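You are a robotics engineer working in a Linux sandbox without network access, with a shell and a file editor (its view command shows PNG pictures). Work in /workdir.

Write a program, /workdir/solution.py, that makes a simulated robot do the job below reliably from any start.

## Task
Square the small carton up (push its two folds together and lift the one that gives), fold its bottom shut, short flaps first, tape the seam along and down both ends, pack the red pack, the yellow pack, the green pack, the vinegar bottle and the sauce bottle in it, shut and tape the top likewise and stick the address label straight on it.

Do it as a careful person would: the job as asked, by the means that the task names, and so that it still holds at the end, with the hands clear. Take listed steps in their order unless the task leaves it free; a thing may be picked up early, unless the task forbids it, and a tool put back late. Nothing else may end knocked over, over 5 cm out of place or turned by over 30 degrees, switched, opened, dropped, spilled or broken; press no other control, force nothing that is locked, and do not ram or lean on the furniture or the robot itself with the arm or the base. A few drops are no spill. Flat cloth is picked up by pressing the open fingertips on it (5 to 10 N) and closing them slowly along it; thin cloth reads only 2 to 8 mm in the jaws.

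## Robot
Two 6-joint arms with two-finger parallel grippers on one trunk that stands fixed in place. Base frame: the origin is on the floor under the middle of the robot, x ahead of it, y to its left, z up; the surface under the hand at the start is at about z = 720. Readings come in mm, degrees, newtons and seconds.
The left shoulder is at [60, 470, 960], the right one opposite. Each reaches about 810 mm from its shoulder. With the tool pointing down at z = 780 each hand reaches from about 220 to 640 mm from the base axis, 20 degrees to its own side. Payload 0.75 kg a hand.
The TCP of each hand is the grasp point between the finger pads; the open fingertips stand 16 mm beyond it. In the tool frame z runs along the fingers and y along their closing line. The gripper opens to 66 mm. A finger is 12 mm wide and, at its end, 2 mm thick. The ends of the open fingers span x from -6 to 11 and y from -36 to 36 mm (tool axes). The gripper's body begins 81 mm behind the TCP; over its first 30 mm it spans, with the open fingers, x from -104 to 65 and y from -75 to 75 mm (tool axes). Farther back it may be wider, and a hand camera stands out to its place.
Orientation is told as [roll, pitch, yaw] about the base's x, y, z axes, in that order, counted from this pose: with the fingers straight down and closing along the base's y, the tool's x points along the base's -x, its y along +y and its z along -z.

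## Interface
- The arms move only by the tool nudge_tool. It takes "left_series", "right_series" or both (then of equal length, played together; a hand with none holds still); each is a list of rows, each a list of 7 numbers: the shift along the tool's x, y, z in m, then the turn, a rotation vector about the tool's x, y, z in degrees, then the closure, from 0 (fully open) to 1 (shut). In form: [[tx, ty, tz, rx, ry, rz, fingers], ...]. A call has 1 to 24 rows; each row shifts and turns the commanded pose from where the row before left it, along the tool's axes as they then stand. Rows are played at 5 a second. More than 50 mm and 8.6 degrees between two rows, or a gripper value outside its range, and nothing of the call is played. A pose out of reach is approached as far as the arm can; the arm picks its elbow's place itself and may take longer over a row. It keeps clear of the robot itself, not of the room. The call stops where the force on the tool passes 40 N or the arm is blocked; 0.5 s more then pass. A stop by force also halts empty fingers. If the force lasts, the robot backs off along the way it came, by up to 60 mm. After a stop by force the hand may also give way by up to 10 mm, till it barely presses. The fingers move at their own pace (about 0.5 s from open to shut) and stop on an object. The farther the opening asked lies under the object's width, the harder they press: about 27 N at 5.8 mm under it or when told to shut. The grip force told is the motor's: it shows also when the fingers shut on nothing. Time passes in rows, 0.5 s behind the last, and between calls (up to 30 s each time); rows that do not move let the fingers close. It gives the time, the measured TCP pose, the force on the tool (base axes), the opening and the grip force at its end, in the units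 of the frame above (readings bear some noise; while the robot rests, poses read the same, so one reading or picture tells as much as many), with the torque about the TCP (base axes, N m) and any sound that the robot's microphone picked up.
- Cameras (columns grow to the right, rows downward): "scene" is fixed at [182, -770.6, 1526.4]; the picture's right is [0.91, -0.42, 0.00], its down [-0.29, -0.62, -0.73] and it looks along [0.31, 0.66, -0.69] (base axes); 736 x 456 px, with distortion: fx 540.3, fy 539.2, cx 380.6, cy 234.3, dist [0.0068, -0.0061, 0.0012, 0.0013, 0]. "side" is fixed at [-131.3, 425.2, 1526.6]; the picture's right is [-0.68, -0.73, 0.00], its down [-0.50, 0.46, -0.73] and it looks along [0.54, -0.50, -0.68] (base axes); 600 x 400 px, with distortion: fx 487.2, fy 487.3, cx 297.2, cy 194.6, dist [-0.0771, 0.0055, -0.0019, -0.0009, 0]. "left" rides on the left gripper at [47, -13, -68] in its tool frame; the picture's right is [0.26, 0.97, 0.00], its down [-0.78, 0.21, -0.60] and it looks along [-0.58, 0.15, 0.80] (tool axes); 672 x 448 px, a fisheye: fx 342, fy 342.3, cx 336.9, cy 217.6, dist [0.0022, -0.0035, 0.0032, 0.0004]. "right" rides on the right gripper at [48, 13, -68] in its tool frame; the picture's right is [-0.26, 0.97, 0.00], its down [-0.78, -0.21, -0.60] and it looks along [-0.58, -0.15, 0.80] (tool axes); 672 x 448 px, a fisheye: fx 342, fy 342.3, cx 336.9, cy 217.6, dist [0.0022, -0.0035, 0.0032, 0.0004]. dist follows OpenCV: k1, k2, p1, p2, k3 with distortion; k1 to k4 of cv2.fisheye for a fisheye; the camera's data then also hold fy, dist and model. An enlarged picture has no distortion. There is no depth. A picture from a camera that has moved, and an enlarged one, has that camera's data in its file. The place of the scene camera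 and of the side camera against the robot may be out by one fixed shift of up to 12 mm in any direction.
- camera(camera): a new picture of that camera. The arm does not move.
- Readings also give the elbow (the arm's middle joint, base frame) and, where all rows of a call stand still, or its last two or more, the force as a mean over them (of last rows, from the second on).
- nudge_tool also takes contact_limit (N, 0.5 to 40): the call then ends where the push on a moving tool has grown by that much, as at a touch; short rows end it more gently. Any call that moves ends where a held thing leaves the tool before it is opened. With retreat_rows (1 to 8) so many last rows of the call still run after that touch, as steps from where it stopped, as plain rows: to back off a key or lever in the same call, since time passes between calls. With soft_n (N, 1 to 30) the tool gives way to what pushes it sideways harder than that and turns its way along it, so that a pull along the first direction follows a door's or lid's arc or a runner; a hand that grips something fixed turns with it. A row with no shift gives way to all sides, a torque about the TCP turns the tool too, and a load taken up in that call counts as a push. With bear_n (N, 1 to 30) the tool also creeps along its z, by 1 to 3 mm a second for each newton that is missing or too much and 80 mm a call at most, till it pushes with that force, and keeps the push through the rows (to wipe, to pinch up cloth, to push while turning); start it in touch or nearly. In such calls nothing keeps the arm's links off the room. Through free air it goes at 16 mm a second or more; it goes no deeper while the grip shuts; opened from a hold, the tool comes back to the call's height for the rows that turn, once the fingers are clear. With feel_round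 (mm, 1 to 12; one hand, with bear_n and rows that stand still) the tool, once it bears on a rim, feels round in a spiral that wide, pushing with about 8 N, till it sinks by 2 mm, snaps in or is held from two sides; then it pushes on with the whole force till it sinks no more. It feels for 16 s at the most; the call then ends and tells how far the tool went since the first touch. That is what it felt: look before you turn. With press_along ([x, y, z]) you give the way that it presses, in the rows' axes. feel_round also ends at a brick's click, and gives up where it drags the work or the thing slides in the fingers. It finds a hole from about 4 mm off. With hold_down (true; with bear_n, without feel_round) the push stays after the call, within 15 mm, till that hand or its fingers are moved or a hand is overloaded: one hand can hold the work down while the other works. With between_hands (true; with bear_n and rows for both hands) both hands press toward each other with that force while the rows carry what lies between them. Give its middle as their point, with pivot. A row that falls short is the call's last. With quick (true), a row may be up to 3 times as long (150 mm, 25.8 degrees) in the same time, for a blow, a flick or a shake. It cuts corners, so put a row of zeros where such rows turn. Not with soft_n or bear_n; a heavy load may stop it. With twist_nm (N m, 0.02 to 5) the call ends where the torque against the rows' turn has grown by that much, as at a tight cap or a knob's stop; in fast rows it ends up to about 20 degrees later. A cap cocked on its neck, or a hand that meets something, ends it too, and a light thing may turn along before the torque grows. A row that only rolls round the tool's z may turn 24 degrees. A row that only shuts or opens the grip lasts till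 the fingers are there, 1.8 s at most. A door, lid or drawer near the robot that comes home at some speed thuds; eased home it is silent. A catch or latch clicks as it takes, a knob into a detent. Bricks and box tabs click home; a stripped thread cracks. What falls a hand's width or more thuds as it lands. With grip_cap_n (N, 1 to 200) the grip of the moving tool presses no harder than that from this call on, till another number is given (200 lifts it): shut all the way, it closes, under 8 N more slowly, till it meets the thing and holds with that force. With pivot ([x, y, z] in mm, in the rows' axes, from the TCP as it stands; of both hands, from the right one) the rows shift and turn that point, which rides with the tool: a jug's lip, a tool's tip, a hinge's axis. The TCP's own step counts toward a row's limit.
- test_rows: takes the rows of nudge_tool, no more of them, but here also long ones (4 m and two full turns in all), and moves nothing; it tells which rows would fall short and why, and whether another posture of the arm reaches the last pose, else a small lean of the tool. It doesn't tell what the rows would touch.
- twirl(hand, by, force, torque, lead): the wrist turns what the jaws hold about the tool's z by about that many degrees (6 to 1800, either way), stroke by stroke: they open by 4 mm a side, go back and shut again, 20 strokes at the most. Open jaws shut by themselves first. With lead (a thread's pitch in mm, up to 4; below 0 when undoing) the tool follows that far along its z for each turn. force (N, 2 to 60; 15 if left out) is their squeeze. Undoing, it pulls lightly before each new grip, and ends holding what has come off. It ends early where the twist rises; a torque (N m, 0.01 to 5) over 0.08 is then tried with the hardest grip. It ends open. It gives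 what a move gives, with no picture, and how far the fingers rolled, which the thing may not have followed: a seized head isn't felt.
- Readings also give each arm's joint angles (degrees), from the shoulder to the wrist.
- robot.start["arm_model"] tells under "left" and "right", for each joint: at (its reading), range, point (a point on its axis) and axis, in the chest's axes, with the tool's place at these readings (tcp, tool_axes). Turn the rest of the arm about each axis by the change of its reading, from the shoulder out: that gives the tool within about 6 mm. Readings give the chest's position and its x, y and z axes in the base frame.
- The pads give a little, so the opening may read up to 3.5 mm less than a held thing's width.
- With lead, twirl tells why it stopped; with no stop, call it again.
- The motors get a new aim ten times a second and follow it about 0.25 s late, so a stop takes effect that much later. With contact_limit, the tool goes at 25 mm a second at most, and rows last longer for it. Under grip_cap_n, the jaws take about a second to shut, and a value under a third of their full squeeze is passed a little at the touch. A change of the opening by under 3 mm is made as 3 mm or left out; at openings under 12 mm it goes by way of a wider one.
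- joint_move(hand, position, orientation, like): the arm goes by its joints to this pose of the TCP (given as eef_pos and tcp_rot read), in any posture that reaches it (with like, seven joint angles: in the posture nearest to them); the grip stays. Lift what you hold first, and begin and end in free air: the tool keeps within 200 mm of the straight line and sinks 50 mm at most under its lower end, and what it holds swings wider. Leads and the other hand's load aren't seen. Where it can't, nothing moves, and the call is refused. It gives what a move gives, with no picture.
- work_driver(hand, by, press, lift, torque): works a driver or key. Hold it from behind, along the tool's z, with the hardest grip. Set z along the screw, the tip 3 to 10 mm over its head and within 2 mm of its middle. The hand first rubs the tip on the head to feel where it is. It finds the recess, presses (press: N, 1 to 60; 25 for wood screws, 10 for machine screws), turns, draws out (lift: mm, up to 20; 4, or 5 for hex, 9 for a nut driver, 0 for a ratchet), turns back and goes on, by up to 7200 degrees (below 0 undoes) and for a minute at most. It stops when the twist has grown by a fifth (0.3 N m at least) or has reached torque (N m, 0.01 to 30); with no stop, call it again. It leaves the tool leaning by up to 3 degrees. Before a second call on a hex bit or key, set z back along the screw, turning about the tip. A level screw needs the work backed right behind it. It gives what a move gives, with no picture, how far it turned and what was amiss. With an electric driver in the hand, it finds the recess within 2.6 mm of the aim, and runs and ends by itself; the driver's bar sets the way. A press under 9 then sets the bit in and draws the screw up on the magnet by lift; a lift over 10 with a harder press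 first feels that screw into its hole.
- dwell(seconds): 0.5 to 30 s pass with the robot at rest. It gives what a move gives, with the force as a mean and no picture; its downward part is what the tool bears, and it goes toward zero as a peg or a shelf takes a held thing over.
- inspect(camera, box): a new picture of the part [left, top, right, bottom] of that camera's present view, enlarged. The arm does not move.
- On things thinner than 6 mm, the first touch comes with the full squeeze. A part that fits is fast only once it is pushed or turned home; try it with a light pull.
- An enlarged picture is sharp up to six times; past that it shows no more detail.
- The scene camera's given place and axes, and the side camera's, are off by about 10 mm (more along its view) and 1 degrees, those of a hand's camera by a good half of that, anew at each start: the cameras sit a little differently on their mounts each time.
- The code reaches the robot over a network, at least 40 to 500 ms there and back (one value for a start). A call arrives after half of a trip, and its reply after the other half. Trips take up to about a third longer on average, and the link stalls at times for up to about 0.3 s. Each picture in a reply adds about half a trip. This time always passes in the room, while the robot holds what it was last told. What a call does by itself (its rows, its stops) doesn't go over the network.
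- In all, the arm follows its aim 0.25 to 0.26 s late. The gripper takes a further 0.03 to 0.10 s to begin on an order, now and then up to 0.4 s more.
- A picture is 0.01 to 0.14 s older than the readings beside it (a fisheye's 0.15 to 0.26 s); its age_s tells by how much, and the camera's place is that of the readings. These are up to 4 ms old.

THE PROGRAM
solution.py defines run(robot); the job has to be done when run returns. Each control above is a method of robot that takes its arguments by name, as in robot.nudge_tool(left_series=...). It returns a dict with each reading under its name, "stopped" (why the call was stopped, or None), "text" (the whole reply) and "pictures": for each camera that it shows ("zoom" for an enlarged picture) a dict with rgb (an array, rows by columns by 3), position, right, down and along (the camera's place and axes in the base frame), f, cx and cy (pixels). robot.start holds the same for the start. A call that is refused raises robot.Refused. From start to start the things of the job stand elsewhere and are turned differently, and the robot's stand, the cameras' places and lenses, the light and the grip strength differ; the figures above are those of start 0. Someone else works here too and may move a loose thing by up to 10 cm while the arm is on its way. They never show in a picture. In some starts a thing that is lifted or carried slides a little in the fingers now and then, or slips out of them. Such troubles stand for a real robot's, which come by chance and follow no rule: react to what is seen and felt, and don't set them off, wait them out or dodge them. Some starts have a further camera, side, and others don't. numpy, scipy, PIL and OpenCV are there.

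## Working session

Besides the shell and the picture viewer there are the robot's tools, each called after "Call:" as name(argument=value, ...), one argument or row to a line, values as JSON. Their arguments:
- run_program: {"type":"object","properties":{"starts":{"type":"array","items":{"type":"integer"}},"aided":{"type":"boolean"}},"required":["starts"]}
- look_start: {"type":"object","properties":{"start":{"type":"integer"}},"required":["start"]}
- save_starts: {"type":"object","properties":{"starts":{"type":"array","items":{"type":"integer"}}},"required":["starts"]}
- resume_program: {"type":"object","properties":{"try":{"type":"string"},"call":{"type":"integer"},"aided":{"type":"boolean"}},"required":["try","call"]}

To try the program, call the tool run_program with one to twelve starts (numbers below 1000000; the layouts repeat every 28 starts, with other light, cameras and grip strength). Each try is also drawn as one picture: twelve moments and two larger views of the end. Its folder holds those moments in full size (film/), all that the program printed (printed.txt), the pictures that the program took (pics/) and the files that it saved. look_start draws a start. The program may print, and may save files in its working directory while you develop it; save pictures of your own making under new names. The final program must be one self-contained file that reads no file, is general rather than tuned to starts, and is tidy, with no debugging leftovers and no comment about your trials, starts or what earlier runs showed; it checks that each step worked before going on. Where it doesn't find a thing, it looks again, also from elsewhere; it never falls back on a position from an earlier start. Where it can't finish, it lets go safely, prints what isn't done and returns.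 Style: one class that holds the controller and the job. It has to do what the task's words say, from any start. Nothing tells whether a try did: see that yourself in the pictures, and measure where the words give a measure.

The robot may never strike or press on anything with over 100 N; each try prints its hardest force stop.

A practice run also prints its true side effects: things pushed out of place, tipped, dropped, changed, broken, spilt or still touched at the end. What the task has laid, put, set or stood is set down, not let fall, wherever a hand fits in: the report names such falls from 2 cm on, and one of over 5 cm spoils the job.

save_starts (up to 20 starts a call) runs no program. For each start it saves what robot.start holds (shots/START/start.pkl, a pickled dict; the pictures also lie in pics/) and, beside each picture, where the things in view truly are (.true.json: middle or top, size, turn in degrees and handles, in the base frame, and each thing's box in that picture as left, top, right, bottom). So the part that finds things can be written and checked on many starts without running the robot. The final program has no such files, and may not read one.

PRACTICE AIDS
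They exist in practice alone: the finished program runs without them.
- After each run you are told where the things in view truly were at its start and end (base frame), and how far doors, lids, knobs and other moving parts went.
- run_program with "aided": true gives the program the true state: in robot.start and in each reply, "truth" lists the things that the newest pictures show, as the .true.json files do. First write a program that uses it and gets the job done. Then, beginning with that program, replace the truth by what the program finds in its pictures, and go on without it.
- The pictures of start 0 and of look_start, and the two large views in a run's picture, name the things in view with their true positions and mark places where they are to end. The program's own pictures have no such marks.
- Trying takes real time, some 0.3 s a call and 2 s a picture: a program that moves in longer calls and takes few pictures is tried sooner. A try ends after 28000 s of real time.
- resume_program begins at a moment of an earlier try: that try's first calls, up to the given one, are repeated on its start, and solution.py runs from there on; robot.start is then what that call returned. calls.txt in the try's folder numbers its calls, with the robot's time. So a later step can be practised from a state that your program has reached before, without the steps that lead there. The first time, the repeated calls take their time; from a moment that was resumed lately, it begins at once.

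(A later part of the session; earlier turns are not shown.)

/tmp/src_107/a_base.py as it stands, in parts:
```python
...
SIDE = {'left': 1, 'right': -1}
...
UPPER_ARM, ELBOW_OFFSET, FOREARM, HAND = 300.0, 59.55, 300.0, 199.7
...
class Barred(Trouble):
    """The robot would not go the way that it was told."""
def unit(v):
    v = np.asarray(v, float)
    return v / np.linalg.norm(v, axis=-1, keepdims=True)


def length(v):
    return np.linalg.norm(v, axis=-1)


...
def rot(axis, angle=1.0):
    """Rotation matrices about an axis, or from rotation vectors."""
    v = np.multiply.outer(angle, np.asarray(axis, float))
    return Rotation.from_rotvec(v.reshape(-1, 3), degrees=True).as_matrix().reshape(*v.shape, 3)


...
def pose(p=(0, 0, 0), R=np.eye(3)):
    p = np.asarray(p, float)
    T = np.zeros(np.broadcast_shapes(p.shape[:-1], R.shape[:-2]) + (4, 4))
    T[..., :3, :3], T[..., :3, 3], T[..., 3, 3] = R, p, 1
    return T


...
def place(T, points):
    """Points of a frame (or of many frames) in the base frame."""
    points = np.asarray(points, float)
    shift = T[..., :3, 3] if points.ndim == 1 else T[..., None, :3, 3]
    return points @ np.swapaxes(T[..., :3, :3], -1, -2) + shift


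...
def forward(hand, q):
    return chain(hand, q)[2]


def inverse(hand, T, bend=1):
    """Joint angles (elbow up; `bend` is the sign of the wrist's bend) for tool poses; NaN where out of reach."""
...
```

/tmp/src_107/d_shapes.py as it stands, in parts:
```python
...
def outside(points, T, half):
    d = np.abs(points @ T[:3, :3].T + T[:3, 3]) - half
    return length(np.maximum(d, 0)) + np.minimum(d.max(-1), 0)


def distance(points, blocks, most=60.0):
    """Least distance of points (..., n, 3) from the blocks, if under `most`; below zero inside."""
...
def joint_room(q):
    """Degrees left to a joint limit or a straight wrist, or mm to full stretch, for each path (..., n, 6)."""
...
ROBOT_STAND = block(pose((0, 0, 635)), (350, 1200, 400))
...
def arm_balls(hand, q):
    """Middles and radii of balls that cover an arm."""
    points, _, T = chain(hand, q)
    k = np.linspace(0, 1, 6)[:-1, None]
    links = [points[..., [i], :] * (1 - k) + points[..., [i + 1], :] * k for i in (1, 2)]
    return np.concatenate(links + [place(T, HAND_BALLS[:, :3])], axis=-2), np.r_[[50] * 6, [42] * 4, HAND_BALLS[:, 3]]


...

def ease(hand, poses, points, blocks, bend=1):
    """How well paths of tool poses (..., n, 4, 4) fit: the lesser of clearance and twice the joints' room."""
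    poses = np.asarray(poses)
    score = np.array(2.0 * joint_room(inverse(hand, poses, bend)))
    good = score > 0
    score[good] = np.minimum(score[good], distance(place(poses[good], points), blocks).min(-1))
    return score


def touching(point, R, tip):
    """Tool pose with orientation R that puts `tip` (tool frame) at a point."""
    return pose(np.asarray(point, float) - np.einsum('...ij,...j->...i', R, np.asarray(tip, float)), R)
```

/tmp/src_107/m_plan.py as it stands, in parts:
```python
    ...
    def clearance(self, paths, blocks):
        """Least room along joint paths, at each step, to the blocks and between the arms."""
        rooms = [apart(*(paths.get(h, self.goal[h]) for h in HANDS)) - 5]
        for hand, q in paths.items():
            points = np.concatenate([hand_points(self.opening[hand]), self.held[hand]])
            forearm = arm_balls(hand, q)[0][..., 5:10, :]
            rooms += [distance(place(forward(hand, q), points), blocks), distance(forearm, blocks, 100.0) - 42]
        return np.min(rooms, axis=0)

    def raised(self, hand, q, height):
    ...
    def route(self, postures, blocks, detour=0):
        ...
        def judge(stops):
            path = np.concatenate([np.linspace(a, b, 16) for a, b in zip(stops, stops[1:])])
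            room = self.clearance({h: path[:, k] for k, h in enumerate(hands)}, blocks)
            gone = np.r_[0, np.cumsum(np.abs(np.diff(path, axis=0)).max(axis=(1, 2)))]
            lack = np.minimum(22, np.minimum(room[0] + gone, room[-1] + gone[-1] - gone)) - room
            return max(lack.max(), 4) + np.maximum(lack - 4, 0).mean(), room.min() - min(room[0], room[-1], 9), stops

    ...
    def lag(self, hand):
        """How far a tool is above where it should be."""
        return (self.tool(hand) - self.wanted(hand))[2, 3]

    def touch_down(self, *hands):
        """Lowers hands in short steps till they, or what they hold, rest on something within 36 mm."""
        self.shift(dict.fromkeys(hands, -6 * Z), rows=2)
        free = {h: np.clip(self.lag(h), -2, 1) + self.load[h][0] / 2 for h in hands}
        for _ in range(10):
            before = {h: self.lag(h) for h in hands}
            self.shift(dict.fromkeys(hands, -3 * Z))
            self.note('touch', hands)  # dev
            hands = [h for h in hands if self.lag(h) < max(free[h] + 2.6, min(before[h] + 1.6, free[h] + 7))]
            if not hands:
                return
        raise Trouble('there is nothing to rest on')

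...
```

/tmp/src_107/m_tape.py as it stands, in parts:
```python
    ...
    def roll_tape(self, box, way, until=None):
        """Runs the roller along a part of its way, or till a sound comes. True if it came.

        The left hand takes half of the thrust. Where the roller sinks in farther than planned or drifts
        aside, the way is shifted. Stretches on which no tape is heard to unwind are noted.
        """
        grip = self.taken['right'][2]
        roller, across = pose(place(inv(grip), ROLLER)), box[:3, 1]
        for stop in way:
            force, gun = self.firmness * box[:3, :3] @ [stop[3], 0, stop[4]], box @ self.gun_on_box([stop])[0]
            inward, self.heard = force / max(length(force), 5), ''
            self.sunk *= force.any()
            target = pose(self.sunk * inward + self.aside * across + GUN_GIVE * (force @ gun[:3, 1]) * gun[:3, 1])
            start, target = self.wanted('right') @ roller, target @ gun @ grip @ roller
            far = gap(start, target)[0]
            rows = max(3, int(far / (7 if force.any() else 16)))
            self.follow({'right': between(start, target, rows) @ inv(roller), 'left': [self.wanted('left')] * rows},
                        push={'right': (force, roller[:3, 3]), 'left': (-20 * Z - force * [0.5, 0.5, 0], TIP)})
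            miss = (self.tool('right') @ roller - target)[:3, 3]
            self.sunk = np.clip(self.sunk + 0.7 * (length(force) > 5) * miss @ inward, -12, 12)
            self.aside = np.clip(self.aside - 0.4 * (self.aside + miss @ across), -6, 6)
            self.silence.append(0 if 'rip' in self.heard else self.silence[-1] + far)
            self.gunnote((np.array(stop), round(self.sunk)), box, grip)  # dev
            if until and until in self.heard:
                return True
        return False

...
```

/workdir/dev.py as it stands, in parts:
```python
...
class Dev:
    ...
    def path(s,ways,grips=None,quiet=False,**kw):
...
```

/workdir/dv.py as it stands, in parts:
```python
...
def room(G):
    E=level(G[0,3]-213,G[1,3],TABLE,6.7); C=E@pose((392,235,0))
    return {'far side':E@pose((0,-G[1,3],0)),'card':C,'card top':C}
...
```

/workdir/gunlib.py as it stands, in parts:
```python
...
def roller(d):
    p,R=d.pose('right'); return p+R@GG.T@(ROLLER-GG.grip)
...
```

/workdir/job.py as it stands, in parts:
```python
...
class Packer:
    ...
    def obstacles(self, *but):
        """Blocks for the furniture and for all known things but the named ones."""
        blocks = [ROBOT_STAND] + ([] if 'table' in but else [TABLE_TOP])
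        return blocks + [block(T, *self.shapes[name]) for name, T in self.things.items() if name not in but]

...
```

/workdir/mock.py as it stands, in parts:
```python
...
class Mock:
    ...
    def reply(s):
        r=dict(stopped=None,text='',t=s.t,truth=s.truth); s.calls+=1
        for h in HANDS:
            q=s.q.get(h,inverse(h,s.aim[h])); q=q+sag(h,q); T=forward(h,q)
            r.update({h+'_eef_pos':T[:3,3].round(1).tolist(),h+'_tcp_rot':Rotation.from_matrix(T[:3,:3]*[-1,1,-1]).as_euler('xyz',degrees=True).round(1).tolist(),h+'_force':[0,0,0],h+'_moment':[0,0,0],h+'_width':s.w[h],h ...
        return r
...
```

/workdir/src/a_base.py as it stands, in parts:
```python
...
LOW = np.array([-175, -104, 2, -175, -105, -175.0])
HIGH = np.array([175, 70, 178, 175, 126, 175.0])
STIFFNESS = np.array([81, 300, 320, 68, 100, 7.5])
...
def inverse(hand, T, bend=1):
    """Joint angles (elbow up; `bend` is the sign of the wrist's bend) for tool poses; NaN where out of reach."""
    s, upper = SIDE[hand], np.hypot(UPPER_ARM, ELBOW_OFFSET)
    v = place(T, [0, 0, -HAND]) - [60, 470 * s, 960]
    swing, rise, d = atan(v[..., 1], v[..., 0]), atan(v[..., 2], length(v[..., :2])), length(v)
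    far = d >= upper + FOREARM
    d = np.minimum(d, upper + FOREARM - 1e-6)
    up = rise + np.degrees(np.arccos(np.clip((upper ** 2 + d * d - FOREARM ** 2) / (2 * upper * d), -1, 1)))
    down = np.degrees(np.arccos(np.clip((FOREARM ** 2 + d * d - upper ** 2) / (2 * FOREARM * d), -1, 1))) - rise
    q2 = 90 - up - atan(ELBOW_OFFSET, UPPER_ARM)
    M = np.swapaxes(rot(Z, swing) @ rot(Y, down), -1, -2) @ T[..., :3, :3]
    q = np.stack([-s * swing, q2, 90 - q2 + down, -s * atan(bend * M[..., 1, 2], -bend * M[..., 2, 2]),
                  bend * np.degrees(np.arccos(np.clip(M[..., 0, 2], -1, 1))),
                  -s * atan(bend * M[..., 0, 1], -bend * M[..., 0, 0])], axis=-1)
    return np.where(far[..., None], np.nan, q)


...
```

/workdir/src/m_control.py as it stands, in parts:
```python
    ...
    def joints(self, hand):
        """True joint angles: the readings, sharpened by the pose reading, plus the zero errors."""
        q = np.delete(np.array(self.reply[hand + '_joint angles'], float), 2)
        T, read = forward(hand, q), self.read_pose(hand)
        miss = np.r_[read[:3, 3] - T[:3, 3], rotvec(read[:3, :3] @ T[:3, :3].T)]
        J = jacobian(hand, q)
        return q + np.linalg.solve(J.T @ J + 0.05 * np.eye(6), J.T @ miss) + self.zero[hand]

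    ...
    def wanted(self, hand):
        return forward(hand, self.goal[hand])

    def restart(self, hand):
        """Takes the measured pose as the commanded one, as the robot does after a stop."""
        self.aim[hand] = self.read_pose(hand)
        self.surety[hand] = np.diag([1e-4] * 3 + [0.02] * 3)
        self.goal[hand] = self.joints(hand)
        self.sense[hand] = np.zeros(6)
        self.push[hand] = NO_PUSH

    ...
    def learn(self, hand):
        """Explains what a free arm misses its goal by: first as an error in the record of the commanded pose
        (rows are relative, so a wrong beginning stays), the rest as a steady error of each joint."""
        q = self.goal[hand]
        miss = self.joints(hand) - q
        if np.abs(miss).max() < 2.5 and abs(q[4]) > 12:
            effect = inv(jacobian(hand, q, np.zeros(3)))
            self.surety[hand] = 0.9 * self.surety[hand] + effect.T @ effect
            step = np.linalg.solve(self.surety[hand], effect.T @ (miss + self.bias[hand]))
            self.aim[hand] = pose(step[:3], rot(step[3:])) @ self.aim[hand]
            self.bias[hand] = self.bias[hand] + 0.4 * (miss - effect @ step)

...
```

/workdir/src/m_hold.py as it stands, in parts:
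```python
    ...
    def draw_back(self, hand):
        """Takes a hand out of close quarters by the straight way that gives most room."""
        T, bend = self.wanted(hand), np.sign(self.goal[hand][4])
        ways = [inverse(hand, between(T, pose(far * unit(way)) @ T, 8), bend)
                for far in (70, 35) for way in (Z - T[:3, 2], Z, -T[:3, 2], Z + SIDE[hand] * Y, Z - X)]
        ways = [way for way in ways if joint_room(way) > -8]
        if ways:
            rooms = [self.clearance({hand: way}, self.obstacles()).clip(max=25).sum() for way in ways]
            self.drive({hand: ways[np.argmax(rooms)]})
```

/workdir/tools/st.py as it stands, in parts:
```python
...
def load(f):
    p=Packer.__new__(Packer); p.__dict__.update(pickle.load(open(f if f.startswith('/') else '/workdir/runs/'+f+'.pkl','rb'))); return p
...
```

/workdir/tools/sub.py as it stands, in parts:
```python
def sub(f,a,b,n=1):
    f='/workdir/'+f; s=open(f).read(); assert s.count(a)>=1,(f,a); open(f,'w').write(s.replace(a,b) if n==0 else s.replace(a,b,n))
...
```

View /workdir/runs/107_start213/film.png

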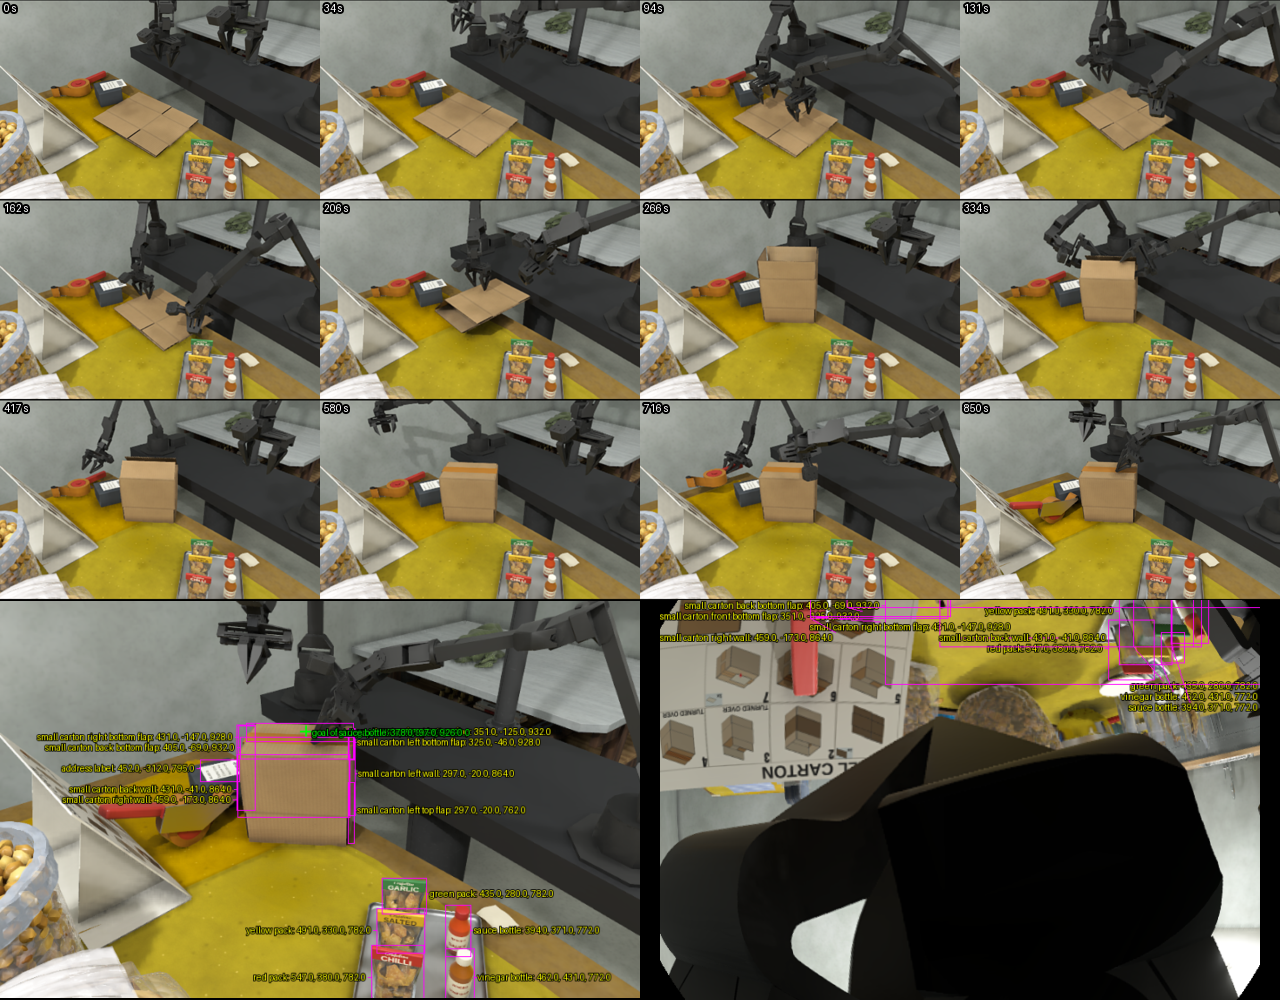

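```bash
cd /workdir; python3 - <<'E'
import re,glob,numpy as np
# force growth and lag at each touch-down step
rows=[]
for f in sorted(glob.glob('runs/10[2-7]_start*/log.txt')):
    seq=[]
    for l in open(f):
        m=re.match(r'\s+(\d+) touch (\w) e\[(.*?)\] F\[(.*?)\]',l)
        if m and ' e[' not in l[m.end():]:
            seq.append((abs(float(m[3].split()[2])),float(m[3].split()[2]),float(m[4].split()[2]),m[2]))
        elif seq:
            s=np.array([x[:3] for x in seq]); sg=np.sign(s[-1,1]); rows.append((f[5:18],seq[0][3],s[:,1]*sg,s[:,2]*sg)); seq=[]
np.set_printoptions(precision=0,suppress=True,linewidth=200)
g=[(r[3][-1]-r[3][0], (r[3][:-1]-r[3][0]).max(initial=0), (r[3][:-2]-r[3][0]).max(initial=0)) for r in rows]
g=np.array(g); print(len(g)); 
for k in range(3): print(np.percentile(g[:,k],[0,5,25,50,75,95,99,100]))
for r,x in zip(rows,g):
    if x[0]>22 or x[1]>10: print(r[0],r[1],r[2].round(1).tolist(),r[3])
E
cat src/m_pack.py
```

```text
276
[-1.  0.  5.  7. 10. 21. 30. 40.]
[ 0.  0.  1.  3.  5.  9. 14. 22.]
[0. 0. 0. 0. 1. 3. 4. 6.]
104_start126/ r [0.4, 2.7, 5.5] [ 2. 15. 22.]
106_start143/ r [-0.4, 0.1, 1.6, 4.9] [-1.  0.  5. 23.]
106_start153/ r [-1.0, -0.6, -1.4, -1.3, -0.9, 1.8, 4.6] [ 2.  2.  1.  2.  5. 14. 20.]
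106_start163/ r [1.3, 2.0, 5.1, 8.1] [-1.  2. 11. 21.]
106_start195/ r [1.3, 0.7, 0.6, 3.8, 7.2] [-0. -0. -1. 14. 23.]
106_start195/ r [-0.8, -1.2, 2.1, 5.3] [ 0.  0. 17. 24.]
107_start198/ r [0.4, -0.0, 0.6, 1.1, 3.1, 6.5] [-0. -1. -1. -1. 13. 26.]
107_start201/ l [1.0, 0.8, 0.3, -0.1, 2.9, 5.5] [ 1.  1.  1.  4. 12. 17.]
107_start210/ r [0.3, 0.4, -0.1, 1.6, 4.5] [-1. -1. -1.  5. 29.]
107_start210/ r [-0.0, -0.1, -0.2, 1.1, 4.5] [-0. -1. -1. 10. 30.]
107_start210/ r [1.9, 2.2, 1.9, 2.3, 5.3, 8.6] [-1. -0. -0.  5. 21. 39.]
107_start210/ r [1.6, 2.2, 1.7, 2.9, 5.7] [ 0.  0. -1.  6. 27.]
107_start211/ r [0.3, 0.4, 1.2, 2.8, 5.6] [-1. -0. -0.  2. 22.]
107_start213/ r [-0.7, -1.1, 1.4, 4.4] [-1. -0. 10. 21.]
107_start213/ r [1.4, 1.5, 1.5, 2.0, 2.0, 5.1, 8.2] [-1. -1. -1. -1.  3. 15. 32.]
    # ------------------------------------------------------------------ packing

    def top_grip(self, name, lean, offset=0, side=1):
        """Tool pose in a thing's frame, with the fingertips on a pack's header or a bottle's cap."""
        height = self.shapes[name][0][2] + (1 if name in PACKS else 3)
        return pose((-offset, 0, height), axes(-Z - X * tan(lean), x=side * X))

    def grip_room(self, hand, name, places, grip, spare=0):
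        """How well a hand fits in on a thing at these places, for each way round that it can be taken."""
        turns = pose(R=rot(Z, np.arange(0, 360, 180 if name in PACKS else 30)))
        tools = np.asarray(places)[..., None, :, :] @ turns @ grip
        farther = spare * unit(tools[..., :3, 3] - [60, 470 * SIDE[hand], 800])
        paths = np.stack([tools, pose(55 * Z + farther) @ tools], axis=-3)
        return ease(hand, paths, hand_points(36, 8), self.obstacles(name)), turns

    def plan_relay(self, name, hand, taking):
        """How well a hand can bring a thing to where the right one can take it; the grip for that; the place."""
        grips = [(self.grip_room(hand, name, self.things[name], grip, 8)[0].max(), lean, grip)
                 for lean in (0, 15, 30, 45) for side in (1, -1) for grip in [self.top_grip(name, lean, 0, side)]]
        grips, best = [grip for grip in grips if grip[0] > 0], (-np.inf,)
        if not grips:
            return best
        spots = np.array([level(x, y, TABLE, yaw) for x in range(230, 560, 20)
                          for y in (range(-80, 190, 20) if hand == 'left' else range(-400, 130, 25))
                          for yaw in (range(0, 180, 30) if name in PACKS else (0,))])
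        size = np.array(self.shapes[name][0]) / 2
        feet = place(spots, block_points((-size[0], size[0]), (-size[1], size[1]), (8, 9), 18))
        free = np.minimum(distance(feet, self.obstacles(name, 'table')) - 8, self.inland(feet).min(1) - 12)
        spots, free = spots[free > 0], free[free > 0]
        free = np.minimum(free, self.grip_room('right', name, spots, taking, 14)[0].max(1))
        spots, free = spots[free > 0], free[free > 0]
        for here, lean, grip in grips if len(spots) else ():
            there, turns = self.grip_room(hand, name, spots, grip, 8)
            score = np.minimum(np.minimum(there, free[:, None]), min(here, 24) - 0.1)
            score = score * (1 - lean / 200) + 0.02 * (np.minimum(there, 40) + free[:, None])
            spot, turn = np.unravel_index(score.argmax(), score.shape)
            if score.max() > best[0]:
                best = (score.max(), grip, spots[spot] @ turns[turn])
        return best

    def bring_in_reach(self, name, taking):
        """Sets a thing where the right hand can take it with a grip. From afar, that takes a turn by each hand."""
        for relays_left in (3, 2, 1, 0):
            if self.grip_room('right', name, self.things[name], taking)[0].max() > 4:
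                return
            best = (0,)
            for hand, then, cost in (('left', taking, 0), ('right', taking, 0), ('left', self.top_grip(name, 45), 0.7)):
                if best[0] < 10:
                    score, *way = self.plan_relay(name, hand, then)
                    best = max(best, (score * (1 - cost), hand, *way), key=lambda relay: relay[0])
            if not (best[0] and relays_left):
                break
            _, hand, grip, spot = best
            print(name, 'relay', hand, round(_), spot[:2, 3], round(yaw_of(spot)))  # dev
            self.pick(hand, name, grip)
            self.put(hand, spot, 40)
            if hand == 'left':
                self.rest(hand)
        raise Trouble(f'there is no room to hand the {name} over')

    def pick(self, hand, name, grip):
        """Takes a thing from above and lifts it."""
        room, turns = self.grip_room(hand, name, self.things[name], grip)
        self.things[name] = self.things[name] @ turns[room.argmax()]
        thing = self.hover(name, {hand: pose(47 * Z) @ grip}, 36)
        self.settle({hand: pose(22 * Z) @ thing @ grip}, tolerance=2)
        self.settle({hand: thing @ grip})
        size, middle = np.array(self.shapes[name])
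        self.seize(hand, name, grip, block_points(*np.column_stack([middle - size / 2, middle + size / 2]), 24),
                   (1.5, 9) if name in PACKS else (16, 24))
        self.shift({hand: 24 * Z}, step=6)
        self.shift({hand: 20 * Z}, step=10)

    def pack(self, name):
        """Stands a thing in the box with the right hand. The left one's camera makes sure where the box is."""
        u, w, tilt, lean, offset = STOWAGE[name]
        taking = self.top_grip(name, lean, offset)
        stowed = pose((u, w, -64 + abs(tilt) / 3), rot(Y, tilt) @ rot(Z, -90))
        self.bring_to_station()
        self.rest()
        self.bring_in_reach(name, taking)
        self.pick('right', name, taking)
        self.travel({'right': pose(222 * Z) @ self.frame('box') @ stowed @ taking})
        lookout = self.viewpoint('left', self.things['box'][:3, 3] + 40 * Z, 350, 92, 50)
        if lookout is not None and self.route({'left': lookout}, self.obstacles()):
            self.travel({'left': lookout})
        self.confirm('box', 'left')
        self.put('right', self.frame('box') @ stowed, 222)
        self.packed_check(name)  # dev
        del self.things[name]
        self.rest()
```

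```bash
cd /workdir; python3 - <<'E'
import sys; sys.path.insert(0,'tools')
from sub import *
# reach margins
sub('src/a_base.py',"HIGH = np.array([175, 70, 178, 175, 126, 175.0])","HIGH = np.array([175, 70, 168, 175, 126, 175.0])")
sub('src/a_base.py',"    far = d >= upper + FOREARM\n","    far = d >= upper + FOREARM - 1.5\n")
# wrist and stand
sub('src/d_shapes.py','''def ease(hand, poses, points, blocks, bend=1):
    """How well paths of tool poses (..., n, 4, 4) fit: the lesser of clearance and twice the joints' room."""
    poses = np.asarray(poses)
    score = np.array(2.0 * joint_room(inverse(hand, poses, bend)))
''','''def wrist_room(poses):
    """How far the wrist stays from where the robot bars it from its own stand."""
    return outside(place(poses, -HAND * Z), *ROBOT_STAND) - 68


def ease(hand, poses, points, blocks, bend=1):
    """How well paths of tool poses (..., n, 4, 4) fit: the lesser of clearance and twice the joints' room."""
    poses = np.asarray(poses)
    score = np.array(np.minimum(2.0 * joint_room(inverse(hand, poses, bend)), wrist_room(poses).min(-1)))
''')
sub('src/d_shapes.py','''def touching(point, R, tip):''','''def within_reach(hand, T, point):
    """A tool pose, turned by a few degrees about a point of the tool if the arm would be too stretched for it."""
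    pivot, shoulder = place(T, point), np.array([60, 470 * SIDE[hand], 960])
    axis = unit(np.cross(place(T, -HAND * Z) - pivot, shoulder - pivot))
    turned = pose(pivot, rot(axis, np.arange(0, 5, 0.5))) @ pose(-pivot) @ T
    return turned[np.argmax(length(place(turned, -HAND * Z) - shoulder) < UPPER_ARM + FOREARM - 2)]


def touching(point, R, tip):''')
sub('src/m_tape.py',"            start, target = self.wanted('right') @ roller, target @ gun @ grip @ roller\n",
 "            target = within_reach('right', target @ gun @ grip, roller[:3, 3]) @ roller\n            start = self.wanted('right') @ roller\n")
# clearance, in parts
sub('src/m_plan.py','''        """Least room along joint paths, at each step, to the blocks and between the arms."""''','''        """The room along joint paths, at each step: between the arms, and from each of their parts to the blocks."""''')
sub('src/m_plan.py','''            forearm = arm_balls(hand, q)[0][..., 5:10, :]
            rooms += [distance(place(forward(hand, q), points), blocks), distance(forearm, blocks, 100.0) - 42]
        return np.min(rooms, axis=0)
''','''            T, forearm = forward(hand, q), arm_balls(hand, q)[0][..., 5:10, :]
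            rooms += [distance(place(T, points), blocks), distance(forearm, blocks, 100.0) - 42, wrist_room(T)]
        return np.array(rooms)
''')
sub('src/m_plan.py',"for k, h in enumerate(hands)}, blocks)\n","for k, h in enumerate(hands)}, blocks).min(0)\n")
sub('src/m_hold.py',"        ways = [way for way in ways if joint_room(way) > -8]\n","        ways = [way for way in ways if joint_room(way) > min(joint_room(self.goal[hand][None]), 1) - 1]\n")
# touch down
sub('src/m_plan.py','''        free = {h: np.clip(self.lag(h), -2, 1) + self.load[h][0] / 2 for h in hands}
''','''        free = {h: np.clip(self.lag(h), -2, 1) + self.load[h][0] / 2 for h in hands}
        most = {h: self.reply[h + '_force'][2] + 10 for h in hands}
''')
sub('src/m_plan.py','''            hands = [h for h in hands if self.lag(h) < max(free[h] + 2.6, min(before[h] + 1.6, free[h] + 7))]
''','''            hands = [h for h in hands if self.lag(h) < max(free[h] + 2.6, min(before[h] + 1.6, free[h] + 7))
                     and self.reply[h + '_force'][2] < most[h]]
''')
sub('src/m_control.py','''        miss = self.joints(hand) - q
        if np.abs(miss).max() < 2.5''','''        miss = self.joints(hand) - q
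        if np.abs(miss[:3]).max() > 8:
            self.restart(hand)
            raise Barred(f'the {hand} arm has taken another posture')
        if np.abs(miss).max() < 2.5''')
E
grep -n "clearance(" src/*.py; grep -n "touch_down(" src/*.py; sed -n 95,125p src/m_sight.py; cat mock.py | head -70
```

```text
src/m_hold.py:71:            rooms = [self.clearance({hand: way}, self.obstacles()).clip(max=25).sum() for way in ways]
src/m_plan.py:16:    def clearance(self, paths, blocks):
src/m_plan.py:45:            room = self.clearance({h: path[:, k] for k, h in enumerate(hands)}, blocks).min(0)
src/m_sight.py:107:        room = self.clearance({hand: q[order]}, self.obstacles()) if len(order) else np.zeros(1)
src/m_hold.py:23:        self.touch_down(hand)
src/m_plan.py:104:    def touch_down(self, *hands):
src/m_square.py:70:        self.touch_down(*HANDS)
src/m_square.py:97:        self.touch_down(*HANDS)
    def viewpoint(self, hand, target, away, bearing, height):
        """A posture from which a hand's camera sees a point past the fingers, from about this bearing and height."""
        tries = np.array(list(itertools.product((0, -20, 20, -40, 40, -70, 70), (0, 15, -12, 30), (1, 0.85, 1.2),
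                                                range(-120, 121, 30))))
        turn, rise, far, roll = tries.T
        up = np.minimum(height + rise, 88)
        back = np.column_stack([cos(bearing + turn) * cos(up), sin(bearing + turn) * cos(up), sin(up)])
        camera = pose(target + away * far[:, None] * back, axes(-back, y=X) @ rot(Z, roll) @ rot(X, -14))
        q = inverse(hand, camera @ inv(self.mount[hand] @ self.seat[hand]))
        cost = np.abs(turn) / 2 + np.abs(rise) / 1.5 + 40 * np.abs(far - 1) + length(q - REST) / 12
        order = np.flatnonzero(joint_room(q[:, None]) > 8)
        order = order[np.argsort(cost[order])][:60]
        room = self.clearance({hand: q[order]}, self.obstacles()) if len(order) else np.zeros(1)
        if room.max() < 20:
            return None
        return q[order[np.argmax(room >= min(room.max(), 45))]]

    def look(self, target, away, bearings, height):
        """Pictures of a point; `bearings` tells for each hand from which side."""
        postures = {h: q for h, bearing in bearings.items()
                    for q in [self.viewpoint(h, target, away, bearing, height)] if q is not None}
        if len(postures) > 1 and apart(*postures.values()) < 30:
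            return [view for h in postures for view in self.look(target, away, {h: bearings[h]}, height)]
        postures = {h: q for h, q in postures.items() if self.route({h: q}, self.obstacles())}
        if not postures:
            return []
        self.travel(postures, opening={h: OPENING for h in postures if not len(self.held[h])})
        return self.photos(*postures)
"""Kinematic stand-in for the robot (dev only)."""
import pickle,sys,copy,os
sys.path.insert(0,'/workdir')
from job import *
class Refused(Exception): pass
class Mock:
    Refused=Refused
    def __init__(s,start=0,truth=None):
        s.start=pickle.load(open(f'/workdir/shots/{start}/start.pkl','rb')); s.k=start; s.q={}; s.t=0; s.calls=0; s.pics=0
        sys.path.insert(0,'/workdir/tools'); import layout
        s.truth=list((truth or layout.truth(start)).values()); s.start['truth']=s.truth
        s.aim={h:pose(s.start[h+'_eef_pos'],Rotation.from_euler('xyz',s.start[h+'_tcp_rot'],degrees=True).as_matrix()*[-1,1,-1]) for h in HANDS}; s.w={h:66. for h in HANDS}
    def reply(s):
        r=dict(stopped=None,text='',t=s.t,truth=s.truth); s.calls+=1
        for h in HANDS:
            q=s.q.get(h,inverse(h,s.aim[h])); q=q+sag(h,q); T=forward(h,q)
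            r.update({h+'_eef_pos':T[:3,3].round(1).tolist(),h+'_tcp_rot':Rotation.from_matrix(T[:3,:3]*[-1,1,-1]).as_euler('xyz',degrees=True).round(1).tolist(),h+'_force':[0,0,0],h+'_moment':[0,0,0],h+'_width':s.w[h],h+'_gripper_force':0,h+'_joint angles':np.insert(q,2,0).round(1).tolist()})
        return r
    def track(s,h):
        old=s.q.get(h); c=inverse(h,s.aim[h],1 if old is None else np.sign(old[4]))
        if not np.isnan(c).any(): s.q[h]=c if old is None else np.clip(old,c-DEAD_BAND,c+DEAD_BAND)
    def nudge_tool(s,**k):
        n=set()
        for h in HANDS:
            for row in k.get(h+'_series',[]):
                assert length(np.array(row[:3]))<=.05 and length(np.array(row[3:6]))<=8.6 and 0<=row[6]<=1,row
                s.aim[h]=s.aim[h]@pose(np.array(row[:3])*1000,rot(row[3:6])); s.w[h]=66*(1-row[6]); s.track(h); n.add(len(k[h+'_series']))
        assert len(n)==1 and 1<=max(n)<=24,n
        s.t+=.5+.2*max(n); return s.reply()
    def joint_move(s,hand,position,orientation,like):
        s.aim[hand]=pose(position,Rotation.from_euler('xyz',orientation,degrees=True).as_matrix()*[-1,1,-1]); s.q[hand]=np.delete(like,2); s.t+=2; return s.reply()
    def dwell(s,seconds): s.t+=seconds; return s.reply()
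    def camera(s,camera): s.pics+=1; return dict(stopped=None,text='',pictures={camera:copy.deepcopy(s.start['pictures'][camera])},truth=s.truth)
    def inspect(s,camera,box): s.pics+=1; return dict(stopped=None,text='',pictures={'zoom':copy.deepcopy(s.start['pictures'][camera])},truth=s.truth)
if __name__=='__main__':
    os.environ['MOCK']='1'
    import runpy; os.makedirs('/tmp/mock',exist_ok=True); os.chdir('/tmp/mock'); os.environ['MOCK']='1'
    for a in sys.argv[1:] or ['0']:
        os.makedirs('/tmp/mock/'+a,exist_ok=True); os.chdir('/tmp/mock/'+a); m=Mock(int(a)); runpy.run_path('/workdir/solution.py')['run'](m); sys.stdout=sys.__stdout__; print('start',a,'calls',m.calls,'pics',m.pics,'t',round(m.t))
```

```bash
cd /workdir; python3 - <<'E'
import sys; sys.path.insert(0,'tools')
from sub import *
sub('src/m_sight.py',"self.obstacles()) if len(order) else","self.obstacles()).min(0) if len(order) else")
E
sed -n 55,125p src/m_square.py; grep -h -B1 -A7 "touch l.* r e" runs/107_start{196,210}/log.txt | cut -c1-110 | head -50
```

```text
    def slide_carton(self, target):
        """Presses on the flat carton with both hands and draws it to another place."""
        flat, blocks = self.things['flat carton'], self.obstacles('flat carton', 'table')
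        way = np.concatenate([[pose(50 * Z) @ flat, flat], between(flat, target, 12), [pose(50 * Z) @ target]])
        paths = {}
        for hand in HANDS:
            s = SIDE[hand]
            presses = [touching((-s * u, w, 10), axes(-Z + s * X * tan(lean), y=Y * flip), TIP) for lean in (0, 18, 32)
                       for u, w in ((100, 0), (130, -30), (70, -30), (130, -90)) for flip in (1, -1)]
            options = way @ np.array(presses)[:, None]
            paths[hand] = options[np.minimum(ease(hand, options, hand_points(OPENING, 8), blocks), 25).argmax()]
        self.hover('flat carton', {h: inv(flat) @ paths[h][0] for h in HANDS}, OPENING)
        if gap(flat, self.things['flat carton'])[0] > 8:
            return
        self.move({h: pose(16 * Z) @ paths[h][1] for h in HANDS}, step=15, free=True)
        self.touch_down(*HANDS)
        paths = {h: pose((self.tool(h) - path[1])[2, 3] * Z) @ path for h, path in paths.items()}
        self.move({h: paths[h][1] for h in HANDS}, rows=3, push={h: (-9 * Z, TIP) for h in HANDS})
        drag = {h: 5 * unit(paths[h][-2, :3, 3] - paths[h][1, :3, 3]) for h in HANDS}
        self.follow({h: paths[h][2:5] for h in HANDS}, push={h: (drag[h] - 9 * Z, TIP) for h in HANDS})
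        self.follow({h: paths[h][5:-1] for h in HANDS})
        self.move({h: paths[h][-2] for h in HANDS}, rows=2, push={h: (-6 * Z, TIP) for h in HANDS})
        self.move({h: paths[h][-1] for h in HANDS}, step=12, push={h: NO_PUSH for h in HANDS})
        self.things['flat carton'] = target

    def open_sleeve(self, styles, height):
        """Pushes the folds together, lifts the right one and works the creases. False if it stays flat."""
        above = {h: self.fold_touch(h, styles[h], 2, 8, 80)[1] for h in HANDS}
        flat = self.hover('flat carton', above, OPENING)
        u, tips, level_of = flat[:3, 0], {h: self.fold_touch(h, styles[h], 0)[0] for h in HANDS}, {}

        def at(angle, out=0.0, up=0.0, hands=HANDS):
            return {h: flat @ self.fold_touch(h, styles[h], angle, out, up + level_of.get(h, 0))[1] for h in hands}

        def squeeze(force, down=3.5):
            return {h: (force * SIDE[h] * u - down * Z * (h == 'left'), tips[h]) for h in HANDS}

        def tip(hand):
            return place(inv(flat) @ self.tool(hand), tips[hand])

        self.settle(at(2, 8, 25))
        self.settle({**at(2, 8, 15, ['left']), **at(2, 8, 7, ['right'])})
        self.touch_down(*HANDS)
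        level_of, trim = {'left': tip('left')[2] - 1, 'right': tip('right')[2] + height}, -0.5
        flat = flat @ pose((tip('left')[0] + 185, 0, 0))
        self.move({**at(2, hands=['left']), **at(2, 18, 5, ['right'])}, rows=2, push={'left': (-3 * Z, tips['left'])})
        self.settle(at(2, 18, trim, ['right']), tolerance=0.7)
        for out, force in ((14, 0), (10, 0), (6, 0), (2, 0), (0, 1.5), (0, 4), (0, 10)):
            self.move({**at(2, hands=['left']), **at(2, out, trim, ['right'])}, rows=2, push=squeeze(force))
            trim -= np.clip(0.7 * (self.lag('right') + trim), -1.2, 1.2) * (force < 3)
            self.note(('in', out, force, '%.1f %.1f'%(self.lag('right'),trim)))  # dev
        level_of['right'] += trim
        self.move(at(8), rows=4)
        self.move(at(8), rows=4, push=squeeze(26))
        self.note(8)  # dev
        for angle, force in ((15, 26), (24, 22), (34, 15)):
            self.move(at(angle), rows=5, push=squeeze(force))
            self.note(angle)  # dev
            if not -15 < length(tip('right') - tip('left')) - 220 - 150 * cos(angle) < 15:
                self.move(at(4, 8, 60), rows=8, step=8, push={h: NO_PUSH for h in HANDS})
                return False
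        for angle, force in ((46, 9), (60, 5), (74, 3), (88, 2)):
            self.move(at(angle), rows=5, step=8, push=squeeze(force, 0))
            self.note(angle)  # dev
        self.move(at(88, 0, -4, ['right']), rows=4, push={'right': (-2 * u - 8 * Z, tips['right'])})
        self.note('pressed')  # dev
        self.move(at(88, 14, 0, ['left']), step=4, push={'left': NO_PUSH})
        self.note('left out')  # dev
        self.move(at(88, 28, 20, ['left']), step=12)
        self.move(at(60, 10, 190, ['left']))
        self.move(at(60, 60, 230, ['left']))
   saw flat carton [47, 48] 0.40 at [ 465 -152  719] -87 moved [-1.3  3.8 -0.5] 0.0 err [ 0.5 -1.4 -1. ] 0.2
      51 touch l e[1.4 1.5 3.1] F[-4 -3  2] r e[ 0.3 -1.6  0.1] F[ 0 -1  3] | lw:2 c[460, -76, 722] -87 0
      52 touch l e[3.2 1.6 5.4] F[-2 -3  1] r e[ 0.4 -1.8 -0.5] F[ 0 -1  2] | lw:2 c[460, -76, 722] -87 0
      53 touch r e[ 0.3 -1.  -0.3] F[ 1 -2  2] | lw:2 c[460, -76, 724] -87 1
      54 touch r e[-0.  -1.1  1.9] F[ 2 -3  6] | lw:2 c[460, -76, 726] -87 2
   saw flat carton [62, 63] 0.46 at [ 386 -148  719] -87 moved [ 0.8  2.6 -0.8] 0.1 err [ 0.1 -1.1 -1.3] 0.3
plan 21 [ 386.4 -148. ] -87 {'left': (-45, 150, -1), 'right': (-45, 150, -1)}
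   saw flat carton [68, 69] 0.48 at [ 391 -153  719] -87 moved [ 5.  -4.9 -0.2] -0.1 err [ 5.3 -6.1 -1.5] 0.2
      79 touch l e[1.2 0.6 0.6] F[-1 -1  2] r e[ 0.7 -1.5 -0.8] F[ 0 -2  2] | lw:2 c[382, -72, 722] -87 0
      80 touch l e[1.  0.5 1.3] F[-2 -1  1] r e[ 0.8 -2.1 -0.4] F[ 0 -1  2] | lw:2 c[382, -72, 722] -87 0
      81 touch l e[0.5 0.2 0.8] F[-2  0  2] r e[ 0.5 -1.2 -0. ] F[ 1 -3  5] | lw:2 c[382, -72, 722] -87 0
      82 touch l e[0.4 0.7 3.4] F[-5 -3  7] r e[ 0.6 -0.1  2.9] F[ 4 -7 15] | lw:2 c[382, -72, 722] -86 0
      88 ('in', 14, 0, '0.2 -0.3') l e[-0.5  1.7  0.4] F[ 2  2 -1] r e[0.5 0.1 0.2] F[ 1 -3  1] | lw:2 c[382, 
      89 ('in', 10, 0, '0.2 -0.3') l e[-0.4  1.6  0.8] F[ 2  2 -1] r e[ 0.9 -0.2  0.2] F[ 1 -3  2] | lw:2 c[38
      90 ('in', 6, 0, '-0.0 -0.1') l e[-0.4  1.6  0.8] F[2 1 0] r e[ 0.8  0.1 -0. ] F[ 0 -2  1] | lw:2 c[382, 
      91 ('in', 2, 0, '0.0 -0.0') l e[-0.4  1.6  0.9] F[ 1  2 -1] r e[1.  0.5 0. ] F[ 2 -2  2] | lw:2 c[382, -
      92 ('in', 0, 1.5, '-0.0 0.0') l e[-0.   1.4  0.8] F[ 3  3 -2] r e[-0.3  0.1 -0. ] F[ 3 -3  1] | lw:2 c[3
      93 ('in', 0, 4, '-0.0 0.0') l e[-0.   1.5  0.8] F[-3  0 -1] r e[-0.7 -0.3 -0. ] F[ 4 -3  1] | lw:2 c[383
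      94 ('in', 0, 10, '-0.1 0.0') l e[0.3 1.9 0.6] F[-7  2 -1] r e[-0.6  0.  -0.1] F[10 -3  2] | lw:2 c[383, 
--
   saw flat carton [48, 49] 0.42 at [390 -26 719] -109 moved [-3.7 -1.5 -1.4] 0.7 err [-5.9 -7.6 -0.7] 0.5
      52 touch l e[1.1 1.  3.2] F[-2  0  1] r e[ 1.2 -1.2 -1.2] F[1 0 1] | lw:2 c[420, 53, 722] -109 0
      53 touch l e[1.1 1.2 4.1] F[-1 -1  1] r e[ 1.6 -1.5 -2. ] F[ 3 -1  2] | lw:2 c[420, 53, 722] -109 0
      54 touch l e[0.8 0.9 3.9] F[ 0 -1  2] r e[ 2.  -1.4 -1.9] F[ 5 -2  6] | lw:2 c[420, 53, 726] -109 2
      55 touch l e[1.1 0.9 5. ] F[-5 -8  6] r e[ 1.5 -1.   1.3] F[10 -4 14] | lw:2 c[420, 53, 724] -109 1
      56 touch l e[1.  1.6 6.9] F[-3 -3 10] | lw:2 c[420, 53, 723] -109 1
   saw flat carton [64, 65] 0.44 at [343 -59 718] -91 moved [ 2.8 -0.8 -2.4] 0.2 err [ 1.9 -8.  -1.6] -1.1
plan 25 [342.5 -59. ] -91 {'left': (0, 150, -1), 'right': (0, 150, -1)}
   saw flat carton [70, 71] 0.46 at [344 -58 720] -91 moved [1.9 0.6 1.2] 0.6 err [ 3.1 -7.4 -0.4] -0.5
      78 touch l e[-1.6 -1.8 -1.4] F[-3 -3  2] r e[-1.4  1.4  2.8] F[1 0 2] | lw:2 c[342, 24, 722] -90 0
      79 touch l e[-1.  -0.9 -0.8] F[-2 -3  2] r e[-0.8  0.6  1.5] F[ 3 -2  1] | lw:2 c[342, 24, 722] -90 0
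      80 touch l e[-0.3  0.   0.6] F[-5 -4  5] r e[-0.4 -0.1  1.8] F[ 2 -2  2] | lw:2 c[342, 24, 722] -90 0
      81 touch l e[-0.3  0.4  3.5] F[-8 -6 10] r e[-0.8  0.6  2.5] F[ 5 -3  4] | lw:2 c[342, 24, 722] -90 0
      82 touch r e[-0.8  1.1  5.5] F[ 8 -8 17] | lw:2 c[342, 24, 722] -90 0
      88 ('in', 14, 0, '0.5 -0.5') l e[-0.2 -0.3  0. ] F[2 1 0] r e[-0.   0.9  0.5] F[ 2 -2  1] | lw:2 c[342, 
      89 ('in', 10, 0, '1.0 -0.8') l e[-0.2 -0.4  0.1] F[ 2  1 -1] r e[-0.   0.3  1. ] F[ 2 -2  1] | lw:2 c[34
      90 ('in', 6, 0, '0.3 -0.4') l e[-0.2 -0.4  0.1] F[ 0  2 -1] r e[-0.2  0.4  0.3] F[ 3 -3  1] | lw:2 c[342
      91 ('in', 2, 0, '0.2 -0.2') l e[-0.3 -0.4  0.1] F[1 2 0] r e[0.3 0.8 0.2] F[ 4 -3  1] | lw:2 c[342, 27, 
      92 ('in', 0, 1.5, '0.0 -0.1') l e[-0.3 -0.4  0.1] F[-1  1 -1] r e[0.4 0.9 0. ] F[ 5 -3  0] | lw:2 c[341,
      93 ('in', 0, 4, '0.1 -0.1') l e[-0.7  0.   0.1] F[-3  1  0] r e[-0.1  1.1  0.1] F[ 6 -3  0] | lw:2 c[341
```

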